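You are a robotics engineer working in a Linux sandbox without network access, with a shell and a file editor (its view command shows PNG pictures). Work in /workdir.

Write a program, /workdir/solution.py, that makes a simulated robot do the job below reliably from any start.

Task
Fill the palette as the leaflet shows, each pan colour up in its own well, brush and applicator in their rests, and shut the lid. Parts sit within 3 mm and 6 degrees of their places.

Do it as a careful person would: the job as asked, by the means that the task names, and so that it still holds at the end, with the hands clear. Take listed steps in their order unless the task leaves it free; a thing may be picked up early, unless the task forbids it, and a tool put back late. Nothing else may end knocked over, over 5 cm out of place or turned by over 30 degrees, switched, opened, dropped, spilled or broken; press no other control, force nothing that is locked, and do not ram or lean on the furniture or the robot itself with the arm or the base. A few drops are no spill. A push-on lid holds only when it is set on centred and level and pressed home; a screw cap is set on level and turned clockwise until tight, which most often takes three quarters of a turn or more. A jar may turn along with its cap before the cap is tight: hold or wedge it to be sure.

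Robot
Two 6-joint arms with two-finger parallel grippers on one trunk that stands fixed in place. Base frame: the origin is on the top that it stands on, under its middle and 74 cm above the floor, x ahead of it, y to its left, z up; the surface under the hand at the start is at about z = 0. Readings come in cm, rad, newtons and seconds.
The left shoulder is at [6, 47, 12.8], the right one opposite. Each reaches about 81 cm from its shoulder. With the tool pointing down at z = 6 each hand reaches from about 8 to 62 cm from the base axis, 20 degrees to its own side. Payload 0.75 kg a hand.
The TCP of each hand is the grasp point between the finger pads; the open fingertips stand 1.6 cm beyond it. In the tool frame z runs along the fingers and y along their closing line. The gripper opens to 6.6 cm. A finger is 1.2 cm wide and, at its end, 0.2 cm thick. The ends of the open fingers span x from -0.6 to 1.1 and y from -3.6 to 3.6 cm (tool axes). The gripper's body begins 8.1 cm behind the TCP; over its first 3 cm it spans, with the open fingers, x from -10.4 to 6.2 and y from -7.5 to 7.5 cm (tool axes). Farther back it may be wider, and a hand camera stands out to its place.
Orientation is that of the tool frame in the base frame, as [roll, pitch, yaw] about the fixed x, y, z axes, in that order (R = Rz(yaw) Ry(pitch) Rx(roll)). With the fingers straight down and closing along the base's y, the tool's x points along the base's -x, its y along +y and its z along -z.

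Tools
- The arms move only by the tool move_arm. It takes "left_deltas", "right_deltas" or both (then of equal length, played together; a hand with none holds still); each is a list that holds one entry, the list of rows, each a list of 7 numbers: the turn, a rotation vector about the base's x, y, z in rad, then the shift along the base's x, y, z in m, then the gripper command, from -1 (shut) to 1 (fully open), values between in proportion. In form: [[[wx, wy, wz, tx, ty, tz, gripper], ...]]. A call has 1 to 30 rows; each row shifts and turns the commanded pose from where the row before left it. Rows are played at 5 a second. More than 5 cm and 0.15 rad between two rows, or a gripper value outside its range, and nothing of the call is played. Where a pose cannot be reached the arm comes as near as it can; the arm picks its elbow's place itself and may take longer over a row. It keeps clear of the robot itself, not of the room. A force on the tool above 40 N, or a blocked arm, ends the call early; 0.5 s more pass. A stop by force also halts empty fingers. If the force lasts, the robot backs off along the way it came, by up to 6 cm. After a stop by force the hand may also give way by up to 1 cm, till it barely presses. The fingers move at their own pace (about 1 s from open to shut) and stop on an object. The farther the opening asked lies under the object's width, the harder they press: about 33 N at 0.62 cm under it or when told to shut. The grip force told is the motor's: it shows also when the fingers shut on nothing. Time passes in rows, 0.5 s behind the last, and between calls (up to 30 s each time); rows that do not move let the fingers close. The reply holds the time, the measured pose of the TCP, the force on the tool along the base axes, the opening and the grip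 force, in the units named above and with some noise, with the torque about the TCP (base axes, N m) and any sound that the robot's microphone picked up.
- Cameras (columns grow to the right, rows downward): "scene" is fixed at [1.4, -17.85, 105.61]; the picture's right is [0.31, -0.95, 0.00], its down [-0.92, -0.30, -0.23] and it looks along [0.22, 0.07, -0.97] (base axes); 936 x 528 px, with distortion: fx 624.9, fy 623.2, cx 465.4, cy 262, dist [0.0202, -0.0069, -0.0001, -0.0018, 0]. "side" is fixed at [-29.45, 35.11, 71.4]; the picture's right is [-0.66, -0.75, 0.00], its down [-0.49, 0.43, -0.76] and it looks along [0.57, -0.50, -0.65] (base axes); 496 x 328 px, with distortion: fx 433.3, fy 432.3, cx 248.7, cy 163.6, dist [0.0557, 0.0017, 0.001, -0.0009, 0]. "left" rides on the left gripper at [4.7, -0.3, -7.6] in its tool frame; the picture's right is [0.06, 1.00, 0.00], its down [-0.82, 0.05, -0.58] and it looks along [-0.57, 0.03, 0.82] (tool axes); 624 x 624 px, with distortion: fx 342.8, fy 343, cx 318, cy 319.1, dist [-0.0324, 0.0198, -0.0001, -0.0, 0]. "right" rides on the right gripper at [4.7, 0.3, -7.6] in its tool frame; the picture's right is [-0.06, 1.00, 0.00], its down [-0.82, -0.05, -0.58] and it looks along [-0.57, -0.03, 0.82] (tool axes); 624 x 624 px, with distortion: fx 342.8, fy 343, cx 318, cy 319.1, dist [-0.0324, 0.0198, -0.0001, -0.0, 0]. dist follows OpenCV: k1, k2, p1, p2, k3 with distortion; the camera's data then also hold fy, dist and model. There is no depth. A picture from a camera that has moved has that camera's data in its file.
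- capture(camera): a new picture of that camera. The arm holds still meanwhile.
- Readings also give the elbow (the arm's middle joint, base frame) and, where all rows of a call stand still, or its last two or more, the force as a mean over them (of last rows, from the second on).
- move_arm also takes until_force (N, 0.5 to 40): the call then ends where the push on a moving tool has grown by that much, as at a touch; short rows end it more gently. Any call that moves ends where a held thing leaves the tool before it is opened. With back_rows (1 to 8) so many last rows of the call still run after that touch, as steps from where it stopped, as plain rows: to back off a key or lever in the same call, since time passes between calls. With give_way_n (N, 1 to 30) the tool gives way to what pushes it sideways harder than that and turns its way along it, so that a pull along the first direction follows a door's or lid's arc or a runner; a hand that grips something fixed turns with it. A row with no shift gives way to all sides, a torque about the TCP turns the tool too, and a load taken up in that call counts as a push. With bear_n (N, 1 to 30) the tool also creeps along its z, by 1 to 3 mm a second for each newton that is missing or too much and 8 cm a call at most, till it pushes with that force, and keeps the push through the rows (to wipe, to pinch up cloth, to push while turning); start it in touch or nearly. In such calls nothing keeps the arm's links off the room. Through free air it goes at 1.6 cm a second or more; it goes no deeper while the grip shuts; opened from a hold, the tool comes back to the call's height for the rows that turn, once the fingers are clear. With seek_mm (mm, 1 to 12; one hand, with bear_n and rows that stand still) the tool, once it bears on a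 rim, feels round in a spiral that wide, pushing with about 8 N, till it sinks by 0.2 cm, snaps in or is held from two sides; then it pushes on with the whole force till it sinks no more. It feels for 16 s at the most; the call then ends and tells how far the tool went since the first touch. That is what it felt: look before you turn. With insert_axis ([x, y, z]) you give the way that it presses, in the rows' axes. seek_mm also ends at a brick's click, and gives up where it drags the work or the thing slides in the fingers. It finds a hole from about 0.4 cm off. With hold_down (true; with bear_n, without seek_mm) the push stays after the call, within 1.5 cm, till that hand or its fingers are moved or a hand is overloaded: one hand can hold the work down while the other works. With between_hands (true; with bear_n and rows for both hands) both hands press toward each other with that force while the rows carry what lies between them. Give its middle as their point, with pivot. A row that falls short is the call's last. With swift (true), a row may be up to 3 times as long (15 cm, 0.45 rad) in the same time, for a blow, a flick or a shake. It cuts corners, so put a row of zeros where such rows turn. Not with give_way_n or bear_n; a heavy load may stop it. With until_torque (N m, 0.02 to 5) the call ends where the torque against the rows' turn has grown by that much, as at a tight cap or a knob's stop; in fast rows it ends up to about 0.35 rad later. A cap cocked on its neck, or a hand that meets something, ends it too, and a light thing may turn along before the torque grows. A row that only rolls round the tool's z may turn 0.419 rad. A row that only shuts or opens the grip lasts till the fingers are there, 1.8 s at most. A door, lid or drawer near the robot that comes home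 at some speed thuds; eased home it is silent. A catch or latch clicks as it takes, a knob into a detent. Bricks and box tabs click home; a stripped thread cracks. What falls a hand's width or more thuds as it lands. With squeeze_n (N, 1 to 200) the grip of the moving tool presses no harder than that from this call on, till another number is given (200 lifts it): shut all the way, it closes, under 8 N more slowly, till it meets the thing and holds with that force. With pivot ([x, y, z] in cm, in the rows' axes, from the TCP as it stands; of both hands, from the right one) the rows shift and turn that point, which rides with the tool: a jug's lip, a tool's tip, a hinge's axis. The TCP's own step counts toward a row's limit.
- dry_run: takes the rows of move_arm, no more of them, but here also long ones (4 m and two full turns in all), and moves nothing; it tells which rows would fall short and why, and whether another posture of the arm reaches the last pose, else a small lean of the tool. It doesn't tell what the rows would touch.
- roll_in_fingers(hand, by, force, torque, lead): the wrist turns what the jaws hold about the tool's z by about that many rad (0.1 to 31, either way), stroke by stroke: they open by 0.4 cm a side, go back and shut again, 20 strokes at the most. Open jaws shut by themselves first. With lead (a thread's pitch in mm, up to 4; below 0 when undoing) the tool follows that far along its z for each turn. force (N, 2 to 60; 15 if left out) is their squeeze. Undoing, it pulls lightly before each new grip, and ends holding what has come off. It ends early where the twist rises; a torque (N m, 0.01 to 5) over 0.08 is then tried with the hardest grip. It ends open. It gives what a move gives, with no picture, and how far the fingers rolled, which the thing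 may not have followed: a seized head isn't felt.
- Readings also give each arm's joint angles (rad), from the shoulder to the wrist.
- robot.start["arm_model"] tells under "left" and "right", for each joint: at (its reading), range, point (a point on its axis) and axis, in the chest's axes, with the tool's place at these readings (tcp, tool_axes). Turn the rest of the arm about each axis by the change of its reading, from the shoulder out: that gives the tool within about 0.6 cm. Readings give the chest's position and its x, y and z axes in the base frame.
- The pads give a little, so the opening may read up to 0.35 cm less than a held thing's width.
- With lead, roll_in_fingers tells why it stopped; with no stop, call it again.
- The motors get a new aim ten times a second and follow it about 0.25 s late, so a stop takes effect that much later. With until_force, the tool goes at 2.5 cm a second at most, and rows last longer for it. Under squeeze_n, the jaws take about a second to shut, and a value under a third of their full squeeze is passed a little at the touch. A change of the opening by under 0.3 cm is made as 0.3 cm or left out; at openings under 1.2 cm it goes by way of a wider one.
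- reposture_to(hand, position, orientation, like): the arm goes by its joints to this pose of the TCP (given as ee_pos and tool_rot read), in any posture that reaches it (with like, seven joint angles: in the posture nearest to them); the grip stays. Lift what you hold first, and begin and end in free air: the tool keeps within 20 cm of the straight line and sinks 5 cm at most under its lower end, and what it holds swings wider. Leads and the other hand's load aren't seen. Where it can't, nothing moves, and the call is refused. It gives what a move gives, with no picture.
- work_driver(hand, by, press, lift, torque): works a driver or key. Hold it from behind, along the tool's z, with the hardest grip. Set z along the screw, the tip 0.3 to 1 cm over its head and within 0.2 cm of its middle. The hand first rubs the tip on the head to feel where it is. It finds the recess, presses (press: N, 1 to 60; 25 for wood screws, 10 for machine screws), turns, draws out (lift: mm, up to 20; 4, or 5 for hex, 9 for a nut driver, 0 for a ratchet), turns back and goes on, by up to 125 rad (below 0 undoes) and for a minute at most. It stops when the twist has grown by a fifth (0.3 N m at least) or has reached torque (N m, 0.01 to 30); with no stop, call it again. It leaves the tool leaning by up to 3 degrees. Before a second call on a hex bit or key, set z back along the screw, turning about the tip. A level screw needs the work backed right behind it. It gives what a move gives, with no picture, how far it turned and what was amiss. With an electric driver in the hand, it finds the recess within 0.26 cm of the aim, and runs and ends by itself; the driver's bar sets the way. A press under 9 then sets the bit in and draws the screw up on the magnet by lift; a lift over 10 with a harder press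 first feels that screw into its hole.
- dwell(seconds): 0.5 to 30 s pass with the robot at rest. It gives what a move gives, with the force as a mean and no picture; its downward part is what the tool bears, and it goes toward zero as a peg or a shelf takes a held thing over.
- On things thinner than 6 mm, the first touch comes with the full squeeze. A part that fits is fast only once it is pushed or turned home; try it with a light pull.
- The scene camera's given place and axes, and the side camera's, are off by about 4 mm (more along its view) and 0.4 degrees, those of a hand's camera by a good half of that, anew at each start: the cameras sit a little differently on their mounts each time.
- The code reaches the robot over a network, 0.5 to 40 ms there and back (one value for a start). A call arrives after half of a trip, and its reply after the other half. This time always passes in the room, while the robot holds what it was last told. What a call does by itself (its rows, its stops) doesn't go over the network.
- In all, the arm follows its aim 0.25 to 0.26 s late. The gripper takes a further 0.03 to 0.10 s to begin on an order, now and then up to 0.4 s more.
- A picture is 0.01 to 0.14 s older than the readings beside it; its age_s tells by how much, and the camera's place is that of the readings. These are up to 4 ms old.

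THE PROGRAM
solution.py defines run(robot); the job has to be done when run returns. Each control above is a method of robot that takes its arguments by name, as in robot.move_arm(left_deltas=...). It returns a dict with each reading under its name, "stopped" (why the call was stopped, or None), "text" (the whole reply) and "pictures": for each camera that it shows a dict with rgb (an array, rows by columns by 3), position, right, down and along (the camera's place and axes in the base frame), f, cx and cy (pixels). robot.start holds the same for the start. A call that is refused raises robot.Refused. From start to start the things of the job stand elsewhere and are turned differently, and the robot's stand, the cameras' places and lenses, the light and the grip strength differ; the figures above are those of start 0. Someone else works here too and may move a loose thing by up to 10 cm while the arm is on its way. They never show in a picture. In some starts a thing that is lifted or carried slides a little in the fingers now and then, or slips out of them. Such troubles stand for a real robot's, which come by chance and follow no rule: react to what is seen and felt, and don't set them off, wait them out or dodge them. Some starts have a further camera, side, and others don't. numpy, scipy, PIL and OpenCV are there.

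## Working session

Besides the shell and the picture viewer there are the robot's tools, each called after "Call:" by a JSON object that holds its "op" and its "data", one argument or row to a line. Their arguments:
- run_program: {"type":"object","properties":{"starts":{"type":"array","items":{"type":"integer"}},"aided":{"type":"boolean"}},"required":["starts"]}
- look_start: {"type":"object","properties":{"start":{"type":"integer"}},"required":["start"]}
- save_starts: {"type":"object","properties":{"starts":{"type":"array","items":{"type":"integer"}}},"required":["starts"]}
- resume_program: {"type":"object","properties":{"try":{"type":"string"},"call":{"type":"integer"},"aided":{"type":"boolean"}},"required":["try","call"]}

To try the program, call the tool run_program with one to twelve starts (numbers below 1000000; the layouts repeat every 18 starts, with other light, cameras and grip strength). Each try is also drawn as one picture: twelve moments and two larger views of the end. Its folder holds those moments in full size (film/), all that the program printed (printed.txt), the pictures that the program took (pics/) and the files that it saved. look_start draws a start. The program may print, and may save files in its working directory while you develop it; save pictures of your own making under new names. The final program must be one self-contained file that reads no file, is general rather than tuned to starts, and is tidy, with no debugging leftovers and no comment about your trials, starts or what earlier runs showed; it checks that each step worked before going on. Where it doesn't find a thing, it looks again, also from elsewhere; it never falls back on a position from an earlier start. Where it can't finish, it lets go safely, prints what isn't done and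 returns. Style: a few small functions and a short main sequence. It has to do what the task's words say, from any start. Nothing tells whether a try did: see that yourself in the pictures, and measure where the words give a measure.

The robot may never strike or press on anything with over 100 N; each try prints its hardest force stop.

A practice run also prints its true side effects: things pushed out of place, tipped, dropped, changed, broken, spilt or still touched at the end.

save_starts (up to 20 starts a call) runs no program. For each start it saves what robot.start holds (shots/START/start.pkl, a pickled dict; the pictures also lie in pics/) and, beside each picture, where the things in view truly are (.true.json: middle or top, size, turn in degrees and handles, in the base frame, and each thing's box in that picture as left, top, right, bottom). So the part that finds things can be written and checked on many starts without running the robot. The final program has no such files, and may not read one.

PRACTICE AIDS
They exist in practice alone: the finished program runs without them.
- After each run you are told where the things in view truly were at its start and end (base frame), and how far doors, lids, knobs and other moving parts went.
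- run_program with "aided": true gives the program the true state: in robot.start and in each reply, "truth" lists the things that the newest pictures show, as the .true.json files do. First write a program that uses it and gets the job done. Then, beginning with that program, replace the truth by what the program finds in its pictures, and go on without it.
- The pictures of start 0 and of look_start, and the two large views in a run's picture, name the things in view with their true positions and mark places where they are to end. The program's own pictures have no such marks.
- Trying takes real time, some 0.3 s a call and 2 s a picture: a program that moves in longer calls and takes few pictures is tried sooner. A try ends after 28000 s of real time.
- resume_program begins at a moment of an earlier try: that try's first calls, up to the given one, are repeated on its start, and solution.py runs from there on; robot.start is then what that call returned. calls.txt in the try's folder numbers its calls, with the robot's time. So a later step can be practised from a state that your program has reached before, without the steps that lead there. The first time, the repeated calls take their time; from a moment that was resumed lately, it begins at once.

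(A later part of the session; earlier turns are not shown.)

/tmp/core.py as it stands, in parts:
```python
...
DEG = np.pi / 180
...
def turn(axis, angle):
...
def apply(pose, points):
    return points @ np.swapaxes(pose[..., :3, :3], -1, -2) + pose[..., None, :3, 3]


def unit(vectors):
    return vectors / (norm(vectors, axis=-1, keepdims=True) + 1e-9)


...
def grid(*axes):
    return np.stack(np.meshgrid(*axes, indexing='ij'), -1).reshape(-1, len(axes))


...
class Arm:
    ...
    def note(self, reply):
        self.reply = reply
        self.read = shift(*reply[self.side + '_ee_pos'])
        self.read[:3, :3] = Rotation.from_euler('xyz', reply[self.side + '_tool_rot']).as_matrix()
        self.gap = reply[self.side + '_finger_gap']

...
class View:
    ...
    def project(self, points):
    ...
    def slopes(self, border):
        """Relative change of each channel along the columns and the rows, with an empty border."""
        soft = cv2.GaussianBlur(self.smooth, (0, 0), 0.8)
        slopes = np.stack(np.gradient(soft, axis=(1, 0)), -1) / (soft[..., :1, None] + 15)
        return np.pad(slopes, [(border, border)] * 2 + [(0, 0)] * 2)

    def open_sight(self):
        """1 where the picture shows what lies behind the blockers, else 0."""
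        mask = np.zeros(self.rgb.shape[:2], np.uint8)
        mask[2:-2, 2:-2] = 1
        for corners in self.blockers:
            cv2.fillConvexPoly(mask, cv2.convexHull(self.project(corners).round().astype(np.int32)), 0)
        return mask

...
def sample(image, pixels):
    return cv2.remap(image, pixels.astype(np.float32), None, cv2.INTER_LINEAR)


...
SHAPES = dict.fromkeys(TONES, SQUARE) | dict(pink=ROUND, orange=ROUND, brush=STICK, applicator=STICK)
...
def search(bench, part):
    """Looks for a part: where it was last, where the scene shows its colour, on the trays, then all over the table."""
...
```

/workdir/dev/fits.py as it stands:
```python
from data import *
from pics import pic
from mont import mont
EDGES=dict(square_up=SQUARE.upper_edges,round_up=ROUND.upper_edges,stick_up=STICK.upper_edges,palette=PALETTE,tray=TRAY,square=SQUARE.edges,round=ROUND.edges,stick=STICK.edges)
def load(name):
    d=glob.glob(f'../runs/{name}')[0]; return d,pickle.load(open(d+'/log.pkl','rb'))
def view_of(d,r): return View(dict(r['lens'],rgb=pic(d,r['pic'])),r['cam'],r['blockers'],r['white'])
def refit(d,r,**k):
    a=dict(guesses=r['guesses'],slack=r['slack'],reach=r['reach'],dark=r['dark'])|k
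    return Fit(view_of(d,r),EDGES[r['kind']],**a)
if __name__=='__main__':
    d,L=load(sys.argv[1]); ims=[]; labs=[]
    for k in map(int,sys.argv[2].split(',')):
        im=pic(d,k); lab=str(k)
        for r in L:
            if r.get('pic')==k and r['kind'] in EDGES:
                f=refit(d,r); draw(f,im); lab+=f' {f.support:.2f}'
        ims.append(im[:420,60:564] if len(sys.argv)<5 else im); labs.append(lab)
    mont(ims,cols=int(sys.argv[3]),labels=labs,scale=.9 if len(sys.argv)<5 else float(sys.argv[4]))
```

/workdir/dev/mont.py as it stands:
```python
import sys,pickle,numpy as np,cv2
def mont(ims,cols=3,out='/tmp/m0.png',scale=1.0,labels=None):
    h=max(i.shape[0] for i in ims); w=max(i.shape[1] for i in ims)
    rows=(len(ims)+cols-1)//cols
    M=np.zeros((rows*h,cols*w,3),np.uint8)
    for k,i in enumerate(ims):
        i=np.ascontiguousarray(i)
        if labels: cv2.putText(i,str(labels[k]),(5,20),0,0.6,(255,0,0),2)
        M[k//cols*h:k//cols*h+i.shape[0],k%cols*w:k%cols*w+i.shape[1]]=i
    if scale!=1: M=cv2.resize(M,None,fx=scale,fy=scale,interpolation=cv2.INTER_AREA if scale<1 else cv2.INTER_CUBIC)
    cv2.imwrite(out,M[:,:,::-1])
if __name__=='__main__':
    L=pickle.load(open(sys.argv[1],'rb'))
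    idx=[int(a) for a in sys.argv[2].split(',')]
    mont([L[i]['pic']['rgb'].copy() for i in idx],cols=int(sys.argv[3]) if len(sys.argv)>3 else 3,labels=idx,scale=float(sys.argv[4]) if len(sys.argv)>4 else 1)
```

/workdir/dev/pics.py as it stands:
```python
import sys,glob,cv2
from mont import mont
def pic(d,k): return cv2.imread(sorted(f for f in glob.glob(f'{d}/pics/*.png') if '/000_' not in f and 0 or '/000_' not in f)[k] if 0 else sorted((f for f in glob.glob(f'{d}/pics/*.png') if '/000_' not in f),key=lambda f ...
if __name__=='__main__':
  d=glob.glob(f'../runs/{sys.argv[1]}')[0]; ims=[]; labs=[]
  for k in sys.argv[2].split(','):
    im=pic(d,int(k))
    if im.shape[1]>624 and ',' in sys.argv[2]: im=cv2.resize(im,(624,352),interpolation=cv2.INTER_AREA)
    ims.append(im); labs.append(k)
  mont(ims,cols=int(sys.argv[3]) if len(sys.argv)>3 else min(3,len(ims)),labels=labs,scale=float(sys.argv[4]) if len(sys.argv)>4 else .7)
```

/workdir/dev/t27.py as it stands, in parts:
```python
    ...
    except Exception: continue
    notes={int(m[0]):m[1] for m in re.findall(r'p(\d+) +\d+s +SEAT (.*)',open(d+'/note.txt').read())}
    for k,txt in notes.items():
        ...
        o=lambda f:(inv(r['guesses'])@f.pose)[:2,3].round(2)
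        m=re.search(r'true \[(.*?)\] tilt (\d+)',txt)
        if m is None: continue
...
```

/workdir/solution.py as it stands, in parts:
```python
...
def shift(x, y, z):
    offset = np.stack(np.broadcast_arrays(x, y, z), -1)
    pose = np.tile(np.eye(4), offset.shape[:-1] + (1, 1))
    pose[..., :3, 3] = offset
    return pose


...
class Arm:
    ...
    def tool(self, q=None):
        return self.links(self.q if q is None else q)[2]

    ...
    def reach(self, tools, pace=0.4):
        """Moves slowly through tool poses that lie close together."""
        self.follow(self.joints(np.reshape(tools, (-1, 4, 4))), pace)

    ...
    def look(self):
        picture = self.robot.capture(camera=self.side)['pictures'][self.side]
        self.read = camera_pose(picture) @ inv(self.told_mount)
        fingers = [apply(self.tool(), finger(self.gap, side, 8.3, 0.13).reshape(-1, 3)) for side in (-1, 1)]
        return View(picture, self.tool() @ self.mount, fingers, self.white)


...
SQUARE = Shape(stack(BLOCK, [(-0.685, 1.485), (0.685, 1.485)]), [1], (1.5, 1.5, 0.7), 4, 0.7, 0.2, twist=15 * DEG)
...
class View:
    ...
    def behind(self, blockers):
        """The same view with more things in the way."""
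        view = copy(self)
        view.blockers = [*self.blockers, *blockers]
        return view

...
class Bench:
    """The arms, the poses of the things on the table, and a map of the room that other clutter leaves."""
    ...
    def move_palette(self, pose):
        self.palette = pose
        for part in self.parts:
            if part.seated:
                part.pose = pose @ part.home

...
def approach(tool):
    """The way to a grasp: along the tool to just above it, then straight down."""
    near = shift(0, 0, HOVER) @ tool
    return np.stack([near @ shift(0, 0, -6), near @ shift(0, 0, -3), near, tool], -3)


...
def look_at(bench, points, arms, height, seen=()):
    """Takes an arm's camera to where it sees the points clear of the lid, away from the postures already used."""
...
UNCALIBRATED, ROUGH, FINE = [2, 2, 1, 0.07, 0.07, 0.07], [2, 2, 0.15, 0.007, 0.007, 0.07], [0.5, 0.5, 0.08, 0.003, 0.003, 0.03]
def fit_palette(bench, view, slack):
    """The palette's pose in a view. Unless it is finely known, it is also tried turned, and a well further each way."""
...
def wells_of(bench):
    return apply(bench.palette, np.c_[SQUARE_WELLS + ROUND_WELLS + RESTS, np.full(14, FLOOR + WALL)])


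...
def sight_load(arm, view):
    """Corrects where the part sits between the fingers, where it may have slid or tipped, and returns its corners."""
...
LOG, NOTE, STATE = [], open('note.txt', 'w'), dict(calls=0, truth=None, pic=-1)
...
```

View /tmp/m0.png

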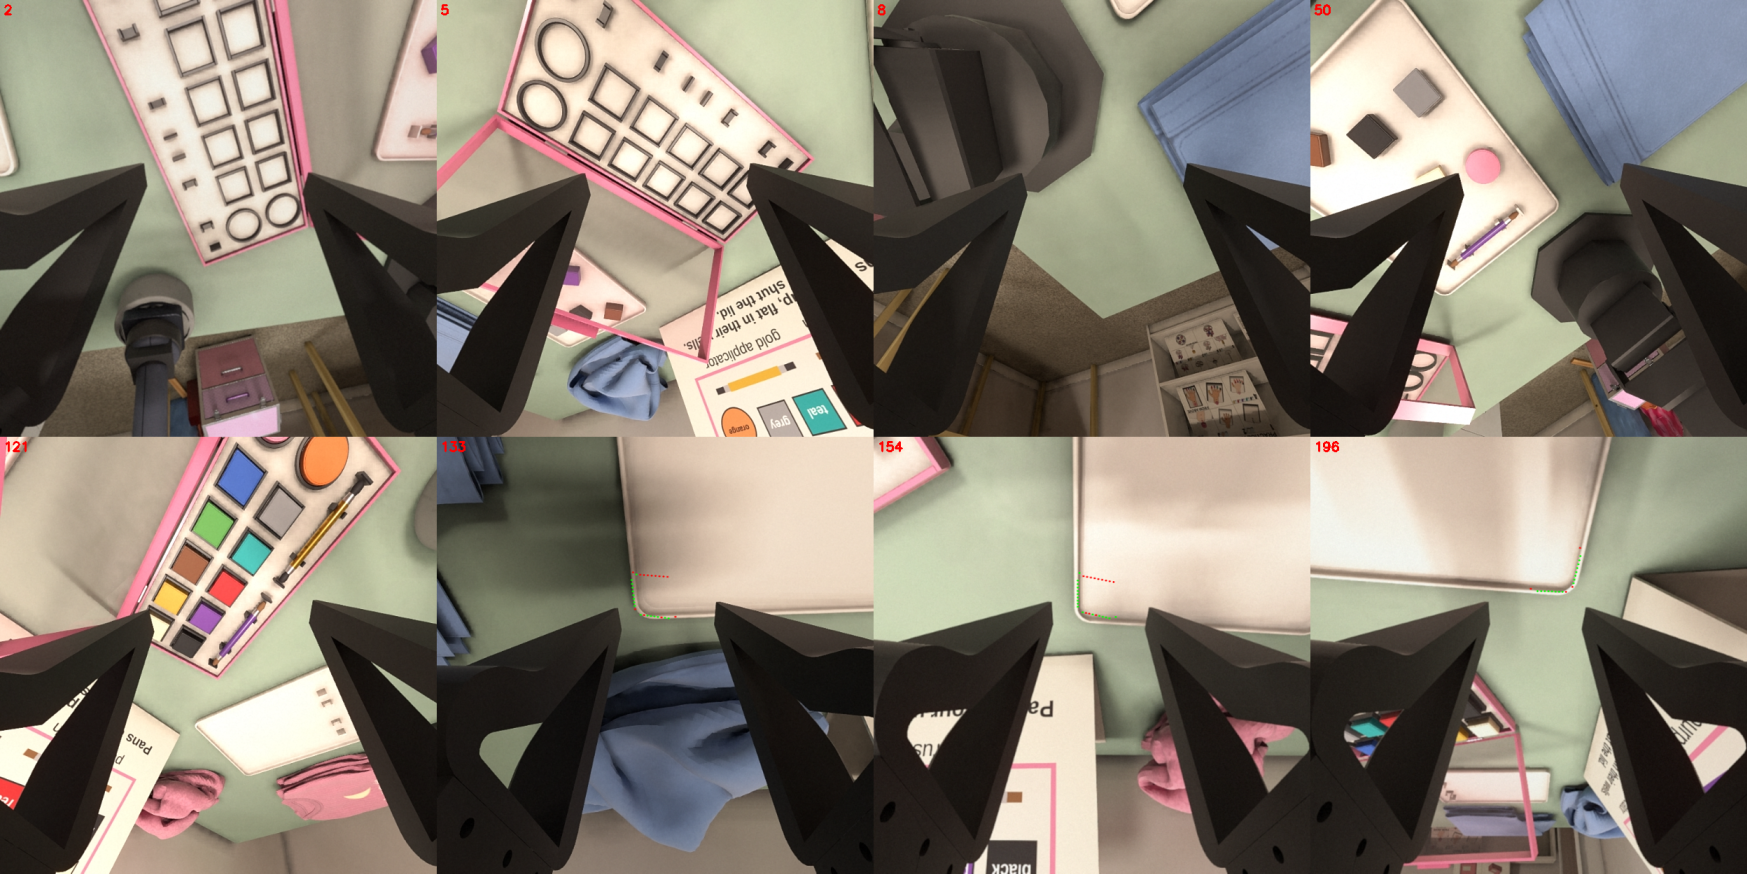

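```bash
cd /workdir; cat > dev/x_cock.py <<'E'


RNG = np.random.default_rng()
def insert(bench, part, move):
    arm = move.arm
    arm.reach(approach(bench.palette @ move.goal @ inv(arm.hold))[1:3])
    view = arm.look()
    bench.move_palette(fit_palette(bench, view.behind([sight_load(arm, view)]), FINE))
    a, r = RNG.uniform(0, 6.28), RNG.uniform(0.2, 0.45)
    if part.shape is SQUARE:
        a = RNG.integers(4) * np.pi / 2
    arm.reach(bench.palette @ move.goal @ shift(r * np.cos(a), r * np.sin(a), [0.8, 0.45]) @ inv(arm.hold), 0.15)
    return 0

_cs = check_seat
def check_seat(bench, view, part, height):
    _cs(bench, view, part, height)
    part.seated = True
    bench.move_palette(bench.palette)

def check_filling(bench):
    seen = []
    for k in range(10):
        pts = wells_of(bench)[:12] if k < 4 else wells_of(bench)[[[0, 1, 2, 5, 6, 7], [3, 4, 8, 9, 10, 11]][k % 2]]
        with suppress(Setback):
            arm, view = look_at(bench, pts, bench.arms, 20 if k < 4 else 13, seen)
            seen.append(arm.tool())
            bench.move_palette(fit_palette(bench, view, ROUGH))
            LOG.append(dict(kind='overview', pic=STATE['pic'], lens={k: v for k, v in view.picture.items() if k != 'rgb'}, cam=view.pose, white=view.white,
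                            blockers=view.blockers, truth=STATE['truth'], palette=bench.palette, homes={p.name: p.home for p in bench.parts}))

def shut(bench):
    pass

_B2 = Bench.__init__
def _b2(self, robot):
    _B2(self, robot); self.parts = self.parts[:12]
Bench.__init__ = _b2
E
dev/build; cat dev/x_cock.py >> solution.py; cp -r src /tmp/src_bak_ctx7
```

```text
1577 solution.py
```

Call:
{"op": "run_program", "data": {
  "starts": [36,38,45,46,47],
  "aided": true
}}

```text
start 36: the program ran to its end; ended at 569 s after 343 calls; force stops 0; side effects: none; picture: runs/026_start36/film.png
truly, at the start (base frame, cm): cream colour palette middle [25.5, -12.2, 1.2], turned 8.0 degrees; square colour pan middle [34.3, -44.7, 1.1], turned 129.0 degrees; square colour pan middle [30.2, 9.7, 1.1], turned -88.0 degrees; square colour pan middle [39.9, -40.2, 1.1], turned -5.0 degrees; square colour pan middle [29.8, 22.1, 1.1], turned -88.0 degrees; square colour pan middle [39.2, 10.0, 1.1], turned -88.0 degrees; square colour pan middle [23.5, -30.6, 0.7], turned 30.0 degrees; square colour pan middle [28.8, -30.8, 0.7], turned -47.0 degrees; square colour pan middle [38.8, 22.4, 1.1], turned -88.0 degrees; square colour pan middle [30.0, 15.9, 1.1], turned -88.0 degrees; square colour pan middle [40.4, -51.3, 1.1], turned -91.0 degrees; round blusher pan middle [31.4, -51.1, 1.1], turned -91.0 degrees; round blusher pan middle [39.0, 16.2, 1.1], turned -88.0 degrees; lip brush middle [24.6, -44.7, 1.4], turned -91.0 degrees; sponge applicator middle [23.0, 15.7, 1.4], turned -88.0 degrees; palette lid middle [23.8, 0.0, 7.7], turned to 118.7 degrees (shut 0.0, open 120.0)
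truly, at the end (base frame, cm): cream colour palette middle [25.5, -12.2, 1.2], turned 8.0 degrees; square colour pan middle [13.0, -9.3, 1.7], turned -82.0 degrees; square colour pan middle [17.5, -8.5, 2.0], turned -172.0 degrees; square colour pan middle [21.9, -8.1, 2.0], turned 99.0 degrees; square colour pan middle [26.7, -7.5, 1.7], turned -172.0 degrees; square colour pan middle [31.2, -6.7, 2.0], turned -172.0 degrees; square colour pan middle [13.8, -14.1, 2.0], turned -82.0 degrees; square colour pan middle [17.8, -13.5, 2.0], turned -82.0 degrees; square colour pan middle [22.8, -12.9, 1.7], turned 98.0 degrees; square colour pan middle [27.3, -12.2, 2.3], turned -171.0 degrees; square colour pan middle [31.6, -11.7, 2.0], turned 98.0 degrees; round blusher pan middle [36.4, -6.0, 1.7], turned 111.0 degrees; round blusher pan middle [37.1, -11.3, 1.7], turned -119.0 degrees; lip brush middle [24.6, -44.7, 1.4], turned -91.0 degrees; sponge applicator middle [23.0, 15.7, 1.4], turned -88.0 degrees; palette lid middle [23.8, 0.0, 7.7], turned to 119.2 degrees (shut 0.0, open 120.0)
truly, parts that move: palette lid turns from 0 (shut) to 120 (open) degrees: 118.7 at the start, 118.7 to 119.2 on the way, 119.2 at the end

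start 38: the program ran to its end; ended at 1059 s after 510 calls; force stops 0; side effects: none; picture: runs/026_start38/film.png
truly, at the start (base frame, cm): cream colour palette middle [23.2, -8.6, 1.2], turned -161.0 degrees; square colour pan middle [32.1, -39.7, 1.1], turned -13.0 degrees; square colour pan middle [29.6, 15.1, 1.1], turned -94.0 degrees; square colour pan middle [42.1, -33.5, 1.1], turned 131.0 degrees; square colour pan middle [30.6, 27.5, 1.1], turned -94.0 degrees; square colour pan middle [38.6, 14.5, 1.1], turned -94.0 degrees; square colour pan middle [39.2, -38.8, 1.1], turned -90.0 degrees; square colour pan middle [31.3, -32.7, 1.1], turned 46.0 degrees; square colour pan middle [39.5, 26.8, 1.1], turned -94.0 degrees; square colour pan middle [30.1, 21.3, 1.1], turned -94.0 degrees; square colour pan middle [39.2, -45.0, 1.1], turned -90.0 degrees; round blusher pan middle [30.2, -45.0, 1.1], turned -90.0 degrees; round blusher pan middle [39.1, 20.6, 1.1], turned -94.0 degrees; lip brush middle [23.3, -38.8, 1.4], turned -90.0 degrees; sponge applicator middle [23.2, 21.8, 1.4], turned -94.0 degrees; palette lid middle [27.3, -20.2, 7.7], turned to 118.7 degrees (shut 0.0, open 120.0)
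truly, at the end (base frame, cm): cream colour palette middle [23.2, -8.6, 1.2], turned -161.0 degrees; square colour pan middle [36.4, -8.5, 2.3], turned -71.0 degrees; square colour pan middle [31.7, -10.4, 1.7], turned 110.0 degrees; square colour pan middle [27.5, -11.9, 2.0], turned -70.0 degrees; square colour pan middle [22.9, -13.3, 2.3], turned 109.0 degrees; square colour pan middle [18.5, -15.0, 2.0], turned 110.0 degrees; square colour pan middle [34.3, -4.0, 2.0], turned 19.0 degrees; square colour pan middle [30.2, -5.9, 2.0], turned -161.0 degrees; square colour pan middle [25.7, -7.0, 2.0], turned 107.0 degrees; square colour pan middle [21.0, -9.0, 2.0], turned -160.0 degrees; square colour pan middle [17.0, -10.1, 2.0], turned -71.0 degrees; round blusher pan middle [13.7, -16.8, 1.7], turned -67.0 degrees; round blusher pan middle [12.0, -11.8, 1.7], turned 115.0 degrees; lip brush middle [23.3, -38.8, 1.4], turned -90.0 degrees; sponge applicator middle [23.2, 21.9, 1.4], turned -94.0 degrees; palette lid middle [27.3, -20.2, 7.7], turned to 119.1 degrees (shut 0.0, open 120.0)
truly, parts that move: palette lid turns from 0 (shut) to 120 (open) degrees: 118.7 at the start, 118.7 to 119.1 on the way, 119.1 at the end
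the grey was not found
the grey was not found
the grey was not found

start 45: the program ran to its end; ended at 533 s after 322 calls; force stops 0; side effects: none; picture: runs/026_start45/film.png
truly, at the start (base frame, cm): cream colour palette middle [36.2, -15.4, 1.2], turned 91.0 degrees; square colour pan middle [29.9, -44.6, 1.1], turned -173.0 degrees; square colour pan middle [30.4, 8.6, 1.1], turned -90.0 degrees; square colour pan middle [42.5, -38.0, 1.1], turned -38.0 degrees; square colour pan middle [30.4, 21.0, 1.1], turned -90.0 degrees; square colour pan middle [39.4, 8.6, 1.1], turned -90.0 degrees; square colour pan middle [40.1, -44.9, 1.1], turned -91.0 degrees; square colour pan middle [28.8, -38.5, 1.1], turned -56.0 degrees; square colour pan middle [39.4, 21.0, 1.1], turned -90.0 degrees; square colour pan middle [30.4, 14.8, 1.1], turned -90.0 degrees; square colour pan middle [40.0, -51.1, 1.1], turned -91.0 degrees; round blusher pan middle [31.0, -51.0, 1.1], turned -91.0 degrees; round blusher pan middle [39.4, 14.8, 1.1], turned -90.0 degrees; lip brush middle [24.2, -44.8, 1.4], turned -91.0 degrees; sponge applicator middle [23.5, 14.8, 1.4], turned -90.0 degrees; left pan tray middle [32.9, 14.8, 0.9], turned -90.0 degrees
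truly, at the end (base frame, cm): cream colour palette middle [36.2, -15.4, 1.2], turned 91.0 degrees; square colour pan middle [32.2, -27.5, 2.0], turned -179.0 degrees; square colour pan middle [31.8, -22.6, 2.0], turned 0.0 degrees; square colour pan middle [31.7, -18.5, 2.0], turned 91.0 degrees; square colour pan middle [31.5, -13.7, 2.0], turned 2.0 degrees; square colour pan middle [31.6, -8.8, 2.0], turned 0.0 degrees; square colour pan middle [36.7, -27.3, 1.7], turned -89.0 degrees; square colour pan middle [36.6, -22.8, 1.7], turned 1.0 degrees; square colour pan middle [36.2, -18.2, 2.0], turned 180.0 degrees; square colour pan middle [36.4, -13.4, 2.0], turned -180.0 degrees; square colour pan middle [36.7, -8.9, 2.0], turned 2.0 degrees; round blusher pan middle [31.5, -3.8, 1.7], turned -168.0 degrees; round blusher pan middle [36.7, -3.7, 1.7], turned 177.0 degrees; lip brush middle [24.2, -44.7, 1.4], turned -91.0 degrees; sponge applicator middle [23.5, 14.8, 1.4], turned -90.0 degrees; palette lid middle [23.9, -15.6, 7.7], turned to 119.1 degrees (shut 0.0, open 120.0)
truly, parts that move: palette lid turns from 0 (shut) to 120 (open) degrees: 118.7 at the start, 118.7 to 119.1 on the way, 119.1 at the end

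start 46: the program ran to its end; ended at 565 s after 327 calls; force stops 0; side effects: none; picture: runs/026_start46/film.png
truly, at the start (base frame, cm): cream colour palette middle [31.7, -14.0, 1.2], turned -88.0 degrees; square colour pan middle [30.1, -36.6, 1.1], turned -165.0 degrees; square colour pan middle [30.1, 8.5, 1.1], turned -89.0 degrees; square colour pan middle [40.3, -42.5, 1.1], turned -132.0 degrees; square colour pan middle [29.8, 20.8, 1.1], turned -89.0 degrees; square colour pan middle [39.1, 8.6, 1.1], turned -89.0 degrees; square colour pan middle [20.6, -29.9, 0.7], turned 176.0 degrees; square colour pan middle [38.9, -36.9, 1.1], turned 48.0 degrees; square colour pan middle [38.8, 21.0, 1.1], turned -89.0 degrees; square colour pan middle [29.9, 14.7, 1.1], turned -89.0 degrees; square colour pan middle [40.0, -50.7, 1.1], turned -90.0 degrees; round blusher pan middle [31.0, -50.7, 1.1], turned -90.0 degrees; round blusher pan middle [38.9, 14.8, 1.1], turned -89.0 degrees; lip brush middle [24.1, -44.5, 1.4], turned -90.0 degrees; sponge applicator middle [23.0, 14.5, 1.4], turned -89.0 degrees; left pan tray middle [32.4, 14.7, 0.9], turned -89.0 degrees
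truly, at the end (base frame, cm): cream colour palette middle [31.7, -14.0, 1.2], turned -88.0 degrees; square colour pan middle [35.6, -1.8, 2.0], turned 92.0 degrees; square colour pan middle [35.9, -6.4, 1.7], turned -178.0 degrees; square colour pan middle [36.1, -11.0, 1.7], turned -89.0 degrees; square colour pan middle [36.3, -15.6, 1.7], turned -178.0 degrees; square colour pan middle [36.0, -20.4, 2.3], turned -88.0 degrees; square colour pan middle [30.9, -2.1, 1.7], turned -88.0 degrees; square colour pan middle [31.1, -6.8, 2.0], turned 2.0 degrees; square colour pan middle [31.3, -11.2, 1.7], turned -178.0 degrees; square colour pan middle [31.5, -16.0, 2.0], turned -178.0 degrees; square colour pan middle [31.8, -20.4, 2.0], turned 4.0 degrees; round blusher pan middle [36.7, -25.5, 1.7], turned 54.0 degrees; round blusher pan middle [31.4, -25.7, 1.7], turned -42.0 degrees; lip brush middle [24.1, -44.5, 1.4], turned -90.0 degrees; sponge applicator middle [23.0, 14.5, 1.4], turned -89.0 degrees; palette lid middle [43.9, -13.5, 7.7], turned to 118.7 degrees (shut 0.0, open 120.0)
truly, parts that move: palette lid turns from 0 (shut) to 120 (open) degrees: 118.4 at the start, 118.4 to 118.7 on the way, 118.7 at the end

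start 47: the program ran to its end; ended at 520 s after 298 calls; force stops 0; side effects: none; picture: runs/026_start47/film.png
truly, at the start (base frame, cm): cream colour palette middle [25.7, -7.0, 1.2], turned 168.0 degrees; square colour pan middle [34.0, -34.1, 1.1], turned -15.0 degrees; square colour pan middle [31.4, 14.3, 1.1], turned -88.0 degrees; square colour pan middle [41.9, -23.9, 0.7], turned 163.0 degrees; square colour pan middle [30.9, 26.7, 1.1], turned -88.0 degrees; square colour pan middle [40.4, 14.7, 1.1], turned -88.0 degrees; square colour pan middle [44.0, -33.0, 1.1], turned 133.0 degrees; square colour pan middle [28.4, -32.4, 1.1], turned 47.0 degrees; square colour pan middle [39.9, 27.1, 1.1], turned -88.0 degrees; square colour pan middle [31.2, 20.5, 1.1], turned -88.0 degrees; square colour pan middle [40.0, -45.7, 1.1], turned -90.0 degrees; round blusher pan middle [31.0, -45.7, 1.1], turned -90.0 degrees; round blusher pan middle [40.2, 20.9, 1.1], turned -88.0 degrees; lip brush middle [24.1, -39.5, 1.4], turned -90.0 degrees; sponge applicator middle [24.3, 20.2, 1.4], turned -88.0 degrees; palette lid middle [23.1, -19.0, 7.7], turned to 118.7 degrees (shut 0.0, open 120.0)
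truly, at the end (base frame, cm): cream colour palette middle [25.7, -7.0, 1.2], turned 168.0 degrees; square colour pan middle [36.6, -13.5, 2.0], turned 168.0 degrees; square colour pan middle [32.0, -12.9, 1.7], turned 168.0 degrees; square colour pan middle [27.5, -11.9, 1.7], turned -12.0 degrees; square colour pan middle [23.0, -11.0, 1.7], turned 78.0 degrees; square colour pan middle [18.6, -9.7, 2.0], turned 169.0 degrees; square colour pan middle [37.4, -9.4, 2.0], turned -101.0 degrees; square colour pan middle [32.8, -8.2, 2.0], turned -102.0 degrees; square colour pan middle [28.5, -7.3, 1.7], turned 169.0 degrees; square colour pan middle [24.1, -6.1, 2.0], turned 169.0 degrees; square colour pan middle [19.6, -5.3, 1.7], turned -102.0 degrees; round blusher pan middle [13.3, -9.1, 1.7], turned -152.0 degrees; round blusher pan middle [14.4, -3.9, 1.7], turned 92.0 degrees; lip brush middle [24.1, -39.5, 1.4], turned -90.0 degrees; sponge applicator middle [24.3, 20.2, 1.4], turned -88.0 degrees; palette lid middle [23.6, -16.7, 8.9], turned to 99.2 degrees (shut 0.0, open 120.0)
truly, parts that move: palette lid turns from 0 (shut) to 120 (open) degrees: 118.7 at the start, 99.1 to 119.1 on the way, 99.2 at the end
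```

```bash
cd /workdir; cat > dev/seatdata.py <<'E'
from fits import *
import re
def seats(pattern):
    out=[]
    for d in sorted(glob.glob('../runs/'+pattern)):
        try: L=pickle.load(open(d+'/log.pkl','rb'))
        except Exception: continue
        for k,txt in re.findall(r'p(\d+) +\d+s +SEAT (.*)',open(d+'/note.txt').read()):
            rs=[r for r in L if r.get('pic')==int(k) and r['kind'].endswith('_up')]
            m=re.search(r'true \[(.*?)\] tilt (\d+)',txt)
            if not rs or not m or rs[0]['kind']=='stick_up': continue
            t=np.array(m[1].split(),float); h=re.search(r' h (\S+)',txt)
            out.append(dict(d=d,k=int(k),r=rs[0],name=txt.split()[0],t=t,tilt=int(m[2]),bad=t[2]>0.1,h=float(h[1]) if h else 0,label=f"{d[8:].replace('_start',':')}:{k} {txt.split()[0]}"))
    return out
if __name__=='__main__':
    S=[s for s in seats('026_*') if s['bad']][:20]; ims=[];labs=[]
    for s in S:
        im=pic(s['d'],s['k']); v=view_of(s['d'],s['r']); u,w=v.project(s['r']['guesses'][None,:3,3])[0].astype(int)
        big=cv2.resize(im[w-110:w+100,u-105:u+105],None,fx=1.6,fy=1.6,interpolation=cv2.INTER_CUBIC); ims.append(big); labs.append(f"{s['t']} {s['tilt']}")
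    mont(ims,cols=5,labels=labs,scale=1)
E
dev/pd seatdata.py
```

```text
(no output)
```

View /tmp/m0.png

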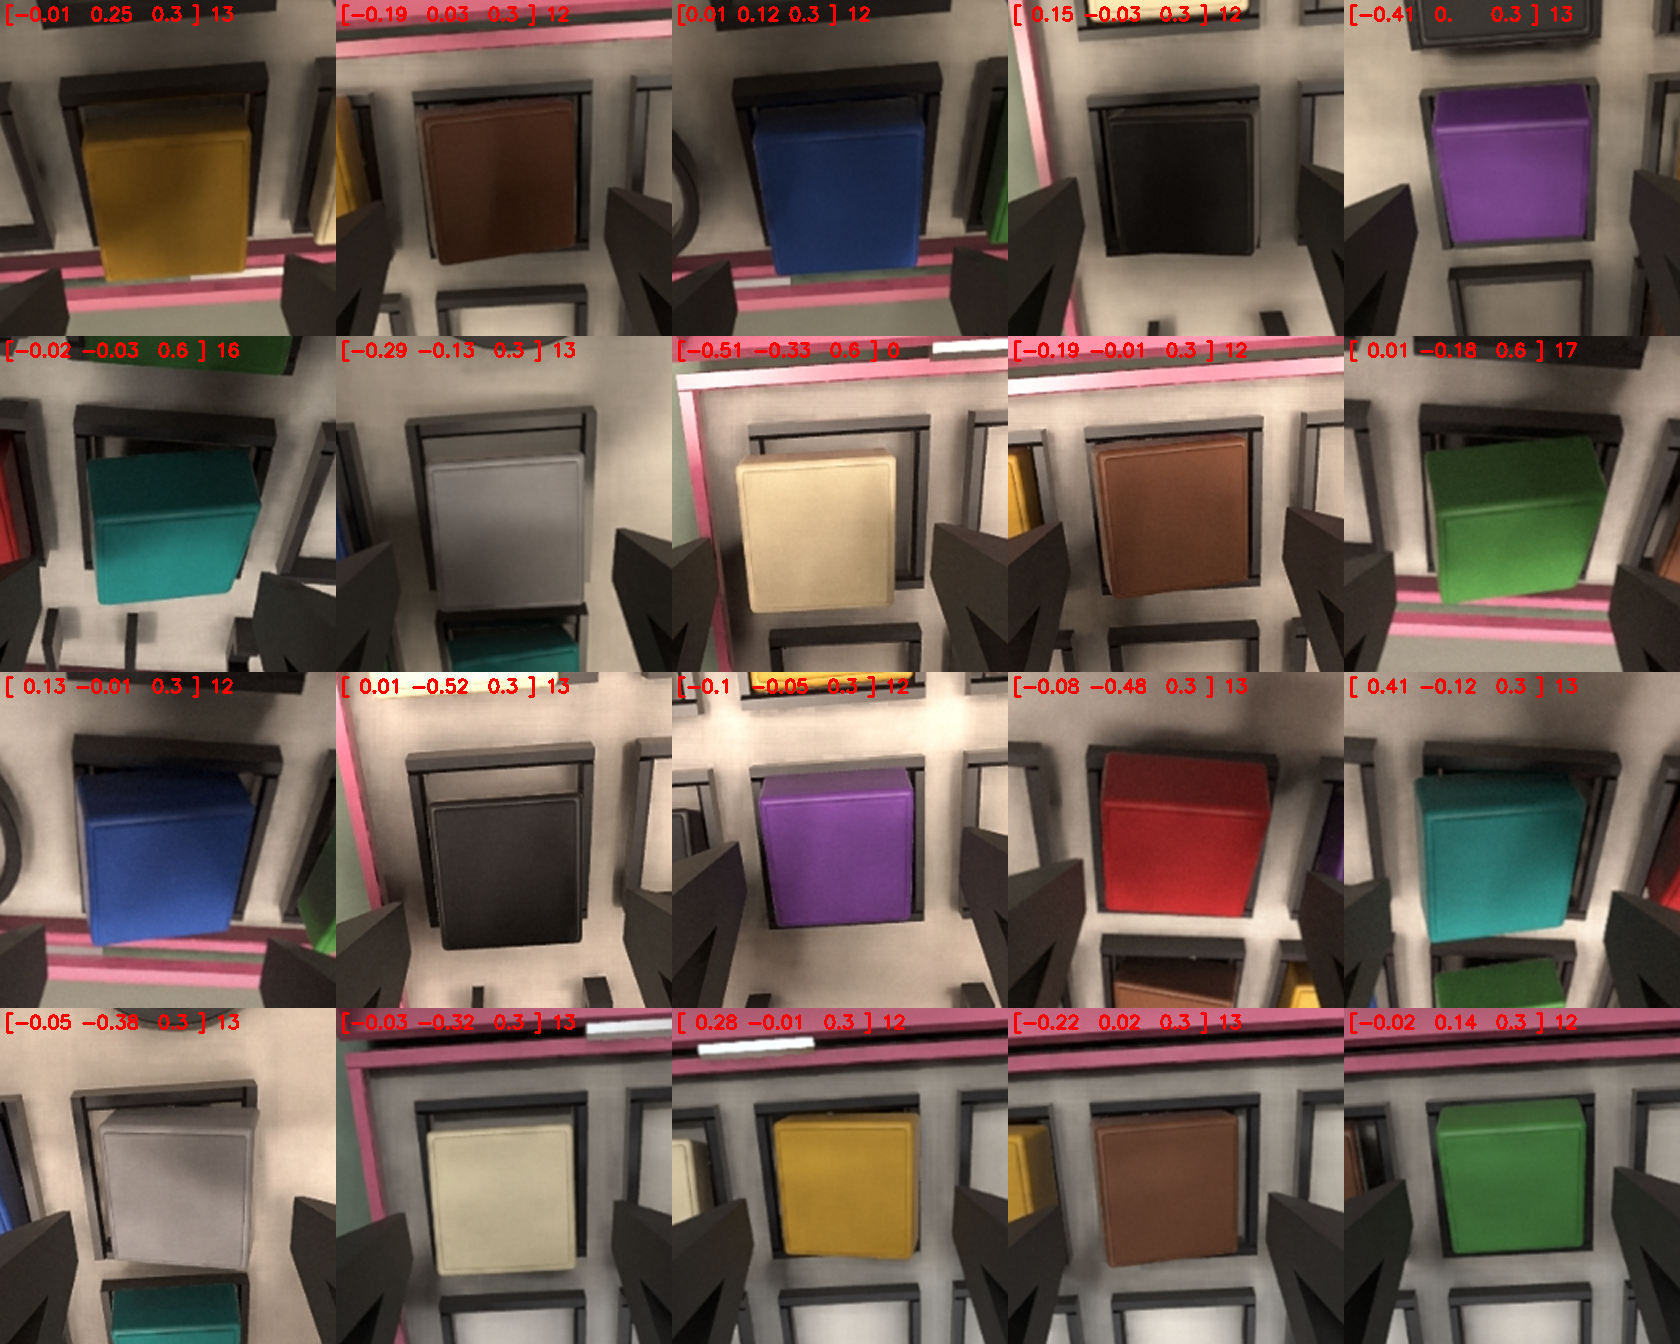

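```bash
cd /workdir; cat > dev/t30.py <<'E'
from seatdata import *
def score(view,slopes,mask,shape,poses,gain):
    e=shape.edges[shape.edges[:,0,2]>0.68]
    px=view.project(apply(poses,e[:,0])); ah=view.project(apply(poses,e[:,0]+0.01*e[:,1]))
    n=unit((ah-px)@[[0,1],[-1,0]])
    g=sample(slopes.reshape(*slopes.shape[:2],6)[...,:4].copy(),px); g2=sample(slopes.reshape(*slopes.shape[:2],6)[...,4:].copy(),px)
    g=np.concatenate([g,g2],-1).reshape(*px.shape[:2],3,2)
    ac=norm(np.einsum('pick,pik->pic',g,n),axis=-1); al=norm(np.einsum('pick,pik->pic',g,n[...,::-1]*[1,-1]),axis=-1)
    m=sample(mask,px)>0
    return (np.tanh(gain*np.maximum(ac-al,0))*m).sum(1)/np.maximum(m.sum(1),1)
def hyps(shape):
    j=np.arange(-0.12,0.121,0.03)
    seated=shift(*grid(j,j,[0]).T)
    ways=turn(Z,np.arange(4)*np.pi/2 if shape is SQUARE else np.arange(12)*np.pi/6)[:,None]
    g=grid(np.arange(0.05,0.7,0.03),j[1:-1],[0.3])
    cocked=(ways@shift(*g.T)@turn(Y,-12.3*DEG)).reshape(-1,4,4)
    return seated,cocked
if __name__=='__main__':
    S=seats('02[2-6]_*'); print(len(S),sum(s['bad'] for s in S))
    R=[]
    for s in S:
        v=view_of(s['d'],s['r']); sl=v.slopes(0); m=v.open_sight(); shape=SHAPES[s['name']]; P=s['r']['guesses']
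        a,b=hyps(shape); row=[]
        for gain in (30,12,5):
            row+=[score(v,sl,m,shape,P@a,gain).max(),score(v,sl,m,shape,P@b,gain).max()]
        R.append(row)
    pickle.dump((S,R),open('/tmp/t30.pkl','wb'))
    R=np.array(R); bad=np.array([s['bad'] for s in S])
    for k in (0,2,4):
        dd=R[:,k+1]/R[:,k]
        print('good',np.sort(dd[~bad])[-12:],'\nbad',np.sort(dd[bad])[:16])
    dd=R[:,1]/R[:,0]
    for i in np.argsort(dd):
        if (bad[i] and dd[i]<1.1) or (not bad[i] and dd[i]>1.02): print(S[i]['label'],S[i]['t'],S[i]['tilt'],R[i])
E
time dev/pd t30.py
```

```text
412 48
good [1.05 1.05 1.06 1.06 1.06 1.07 1.07 1.07 1.11 1.11 1.15 1.16] 
bad [1.   1.   1.   1.   1.01 1.01 1.01 1.02 1.02 1.02 1.03 1.03 1.04 1.04 1.05 1.06]
good [1.1  1.1  1.11 1.13 1.13 1.13 1.13 1.13 1.18 1.18 1.19 1.24] 
bad [1.02 1.02 1.03 1.03 1.06 1.06 1.07 1.08 1.08 1.09 1.1  1.1  1.1  1.11 1.12 1.13]
good [1.13 1.16 1.16 1.17 1.18 1.18 1.2  1.2  1.21 1.22 1.23 1.29] 
bad [1.   1.01 1.03 1.03 1.04 1.05 1.07 1.08 1.09 1.1  1.11 1.11 1.12 1.12 1.13 1.14]
026:45:60 teal [ 0.2  -0.01  0.3 ] 12 [1.   1.   0.97 0.99 0.74 0.83]
026:46:58 teal [ 0.19 -0.05  0.3 ] 12 [1.   1.   0.95 0.97 0.73 0.79]
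022:5:68 teal [ 0.2  -0.07  0.3 ] 12 [1.   1.   0.96 0.98 0.74 0.83]
026:45:37 blue [ 0.28 -0.05  0.3 ] 13 [1.   1.   0.94 0.99 0.7  0.84]
026:45:32 green [-0.02  0.14  0.3 ] 12 [0.99 1.   0.86 0.93 0.59 0.72]
023:13:68 teal [-0.03  0.21  0.3 ] 13 [0.99 1.   0.89 0.99 0.63 0.8 ]
026:46:48 purple [ 0.18 -0.13  0.3 ] 12 [0.98 0.99 0.83 0.89 0.55 0.59]
026:47:50 teal [-0.05 -0.33  0.3 ] 12 [0.98 1.   0.83 0.99 0.63 0.84]
026:38:135 purple [-0.1  -0.05  0.3 ] 12 [0.98 1.   0.8  0.94 0.54 0.71]
023:6:49 black [ 0.  -0.1 -0. ] 0 [0.96 0.98 0.82 0.83 0.51 0.54]
024:11:36 black [ 0.   -0.08 -0.  ] 0 [0.86 0.88 0.73 0.68 0.47 0.42]
026:47:40 purple [ 0.21 -0.08  0.3 ] 12 [0.97 1.   0.85 0.93 0.59 0.67]
025:41:52 black [-0.1 -0.1 -0. ] 0 [0.9  0.93 0.74 0.82 0.49 0.58]
023:6:55 black [ 0.  -0.1 -0. ] 0 [0.93 0.95 0.78 0.84 0.48 0.56]
026:38:115 brown [-0.19 -0.01  0.3 ] 12 [0.96 0.99 0.81 0.87 0.56 0.59]
025:46:71 pink [0.07 0.01 0.3 ] 10 [0.95 0.98 0.8  0.86 0.56 0.62]
023:12:74 grey [-0.01 -0.11 -0.  ] 0 [0.88 0.91 0.74 0.78 0.51 0.55]
024:14:74 grey [-0.   -0.15 -0.  ] 0 [0.9  0.93 0.76 0.82 0.52 0.56]
025:45:46 black [-0.01 -0.07 -0.  ] 0 [0.84 0.87 0.72 0.68 0.52 0.44]
026:45:19 gold [ 0.28 -0.01  0.3 ] 12 [0.96 1.   0.87 0.95 0.62 0.7 ]
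023:9:43 black [-0.01  0.03 -0.  ] 0 [0.9  0.93 0.74 0.81 0.51 0.57]
025:42:71 grey [ 0.01 -0.17 -0.  ] 0 [0.89 0.93 0.73 0.81 0.48 0.53]
026:36:55 purple [-0.41  0.    0.3 ] 13 [0.96 1.   0.72 0.93 0.44 0.61]
023:13:79 grey [-0.05 -0.14 -0.  ] 0 [0.87 0.92 0.71 0.8  0.46 0.55]
023:11:39 black [ 0.   -0.08 -0.  ] 0 [0.87 0.92 0.74 0.8  0.45 0.55]
023:13:85 grey [-0.08 -0.05 -0.  ] 0 [0.91 0.96 0.74 0.84 0.5  0.56]
026:36:29 brown [-0.19  0.03  0.3 ] 12 [0.92 0.97 0.77 0.84 0.51 0.57]
026:36:50 black [ 0.15 -0.03  0.3 ] 12 [0.94 1.   0.84 0.92 0.6  0.66]
024:16:56 grey [-0.03 -0.11 -0.  ] 0 [0.85 0.9  0.68 0.77 0.4  0.52]
026:45:42 black [ 0.09 -0.07 -0.  ] 0 [0.85 0.9  0.74 0.74 0.55 0.48]
022:3:66 grey [ 0.01 -0.03 -0.  ] 0 [0.87 0.92 0.73 0.77 0.46 0.5 ]
024:14:64 grey [-0.   -0.15 -0.  ] 0 [0.88 0.94 0.74 0.82 0.49 0.54]
025:41:71 grey [-0.08 -0.17 -0.  ] 0 [0.9  0.96 0.72 0.77 0.43 0.49]
025:38:100 grey [-0.05 -0.17 -0.  ] 0 [0.88 0.94 0.75 0.84 0.51 0.58]
022:4:62 black [-0.08  0.15  0.3 ] 13 [0.91 0.99 0.78 0.9  0.6  0.62]
025:36:71 grey [ 0.02 -0.08 -0.  ] 0 [0.79 0.87 0.62 0.73 0.42 0.51]
023:6:81 grey [ 0.01 -0.17 -0.  ] 0 [0.84 0.93 0.66 0.79 0.39 0.48]
024:13:64 grey [ 0.02 -0.04 -0.  ] 0 [0.81 0.93 0.64 0.8  0.43 0.51]
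024:8:73 grey [ 0.01 -0.06 -0.  ] 0 [0.8  0.93 0.64 0.75 0.4  0.47]
real	0m33.998s
user	0m32.190s
sys	0m1.115s
```

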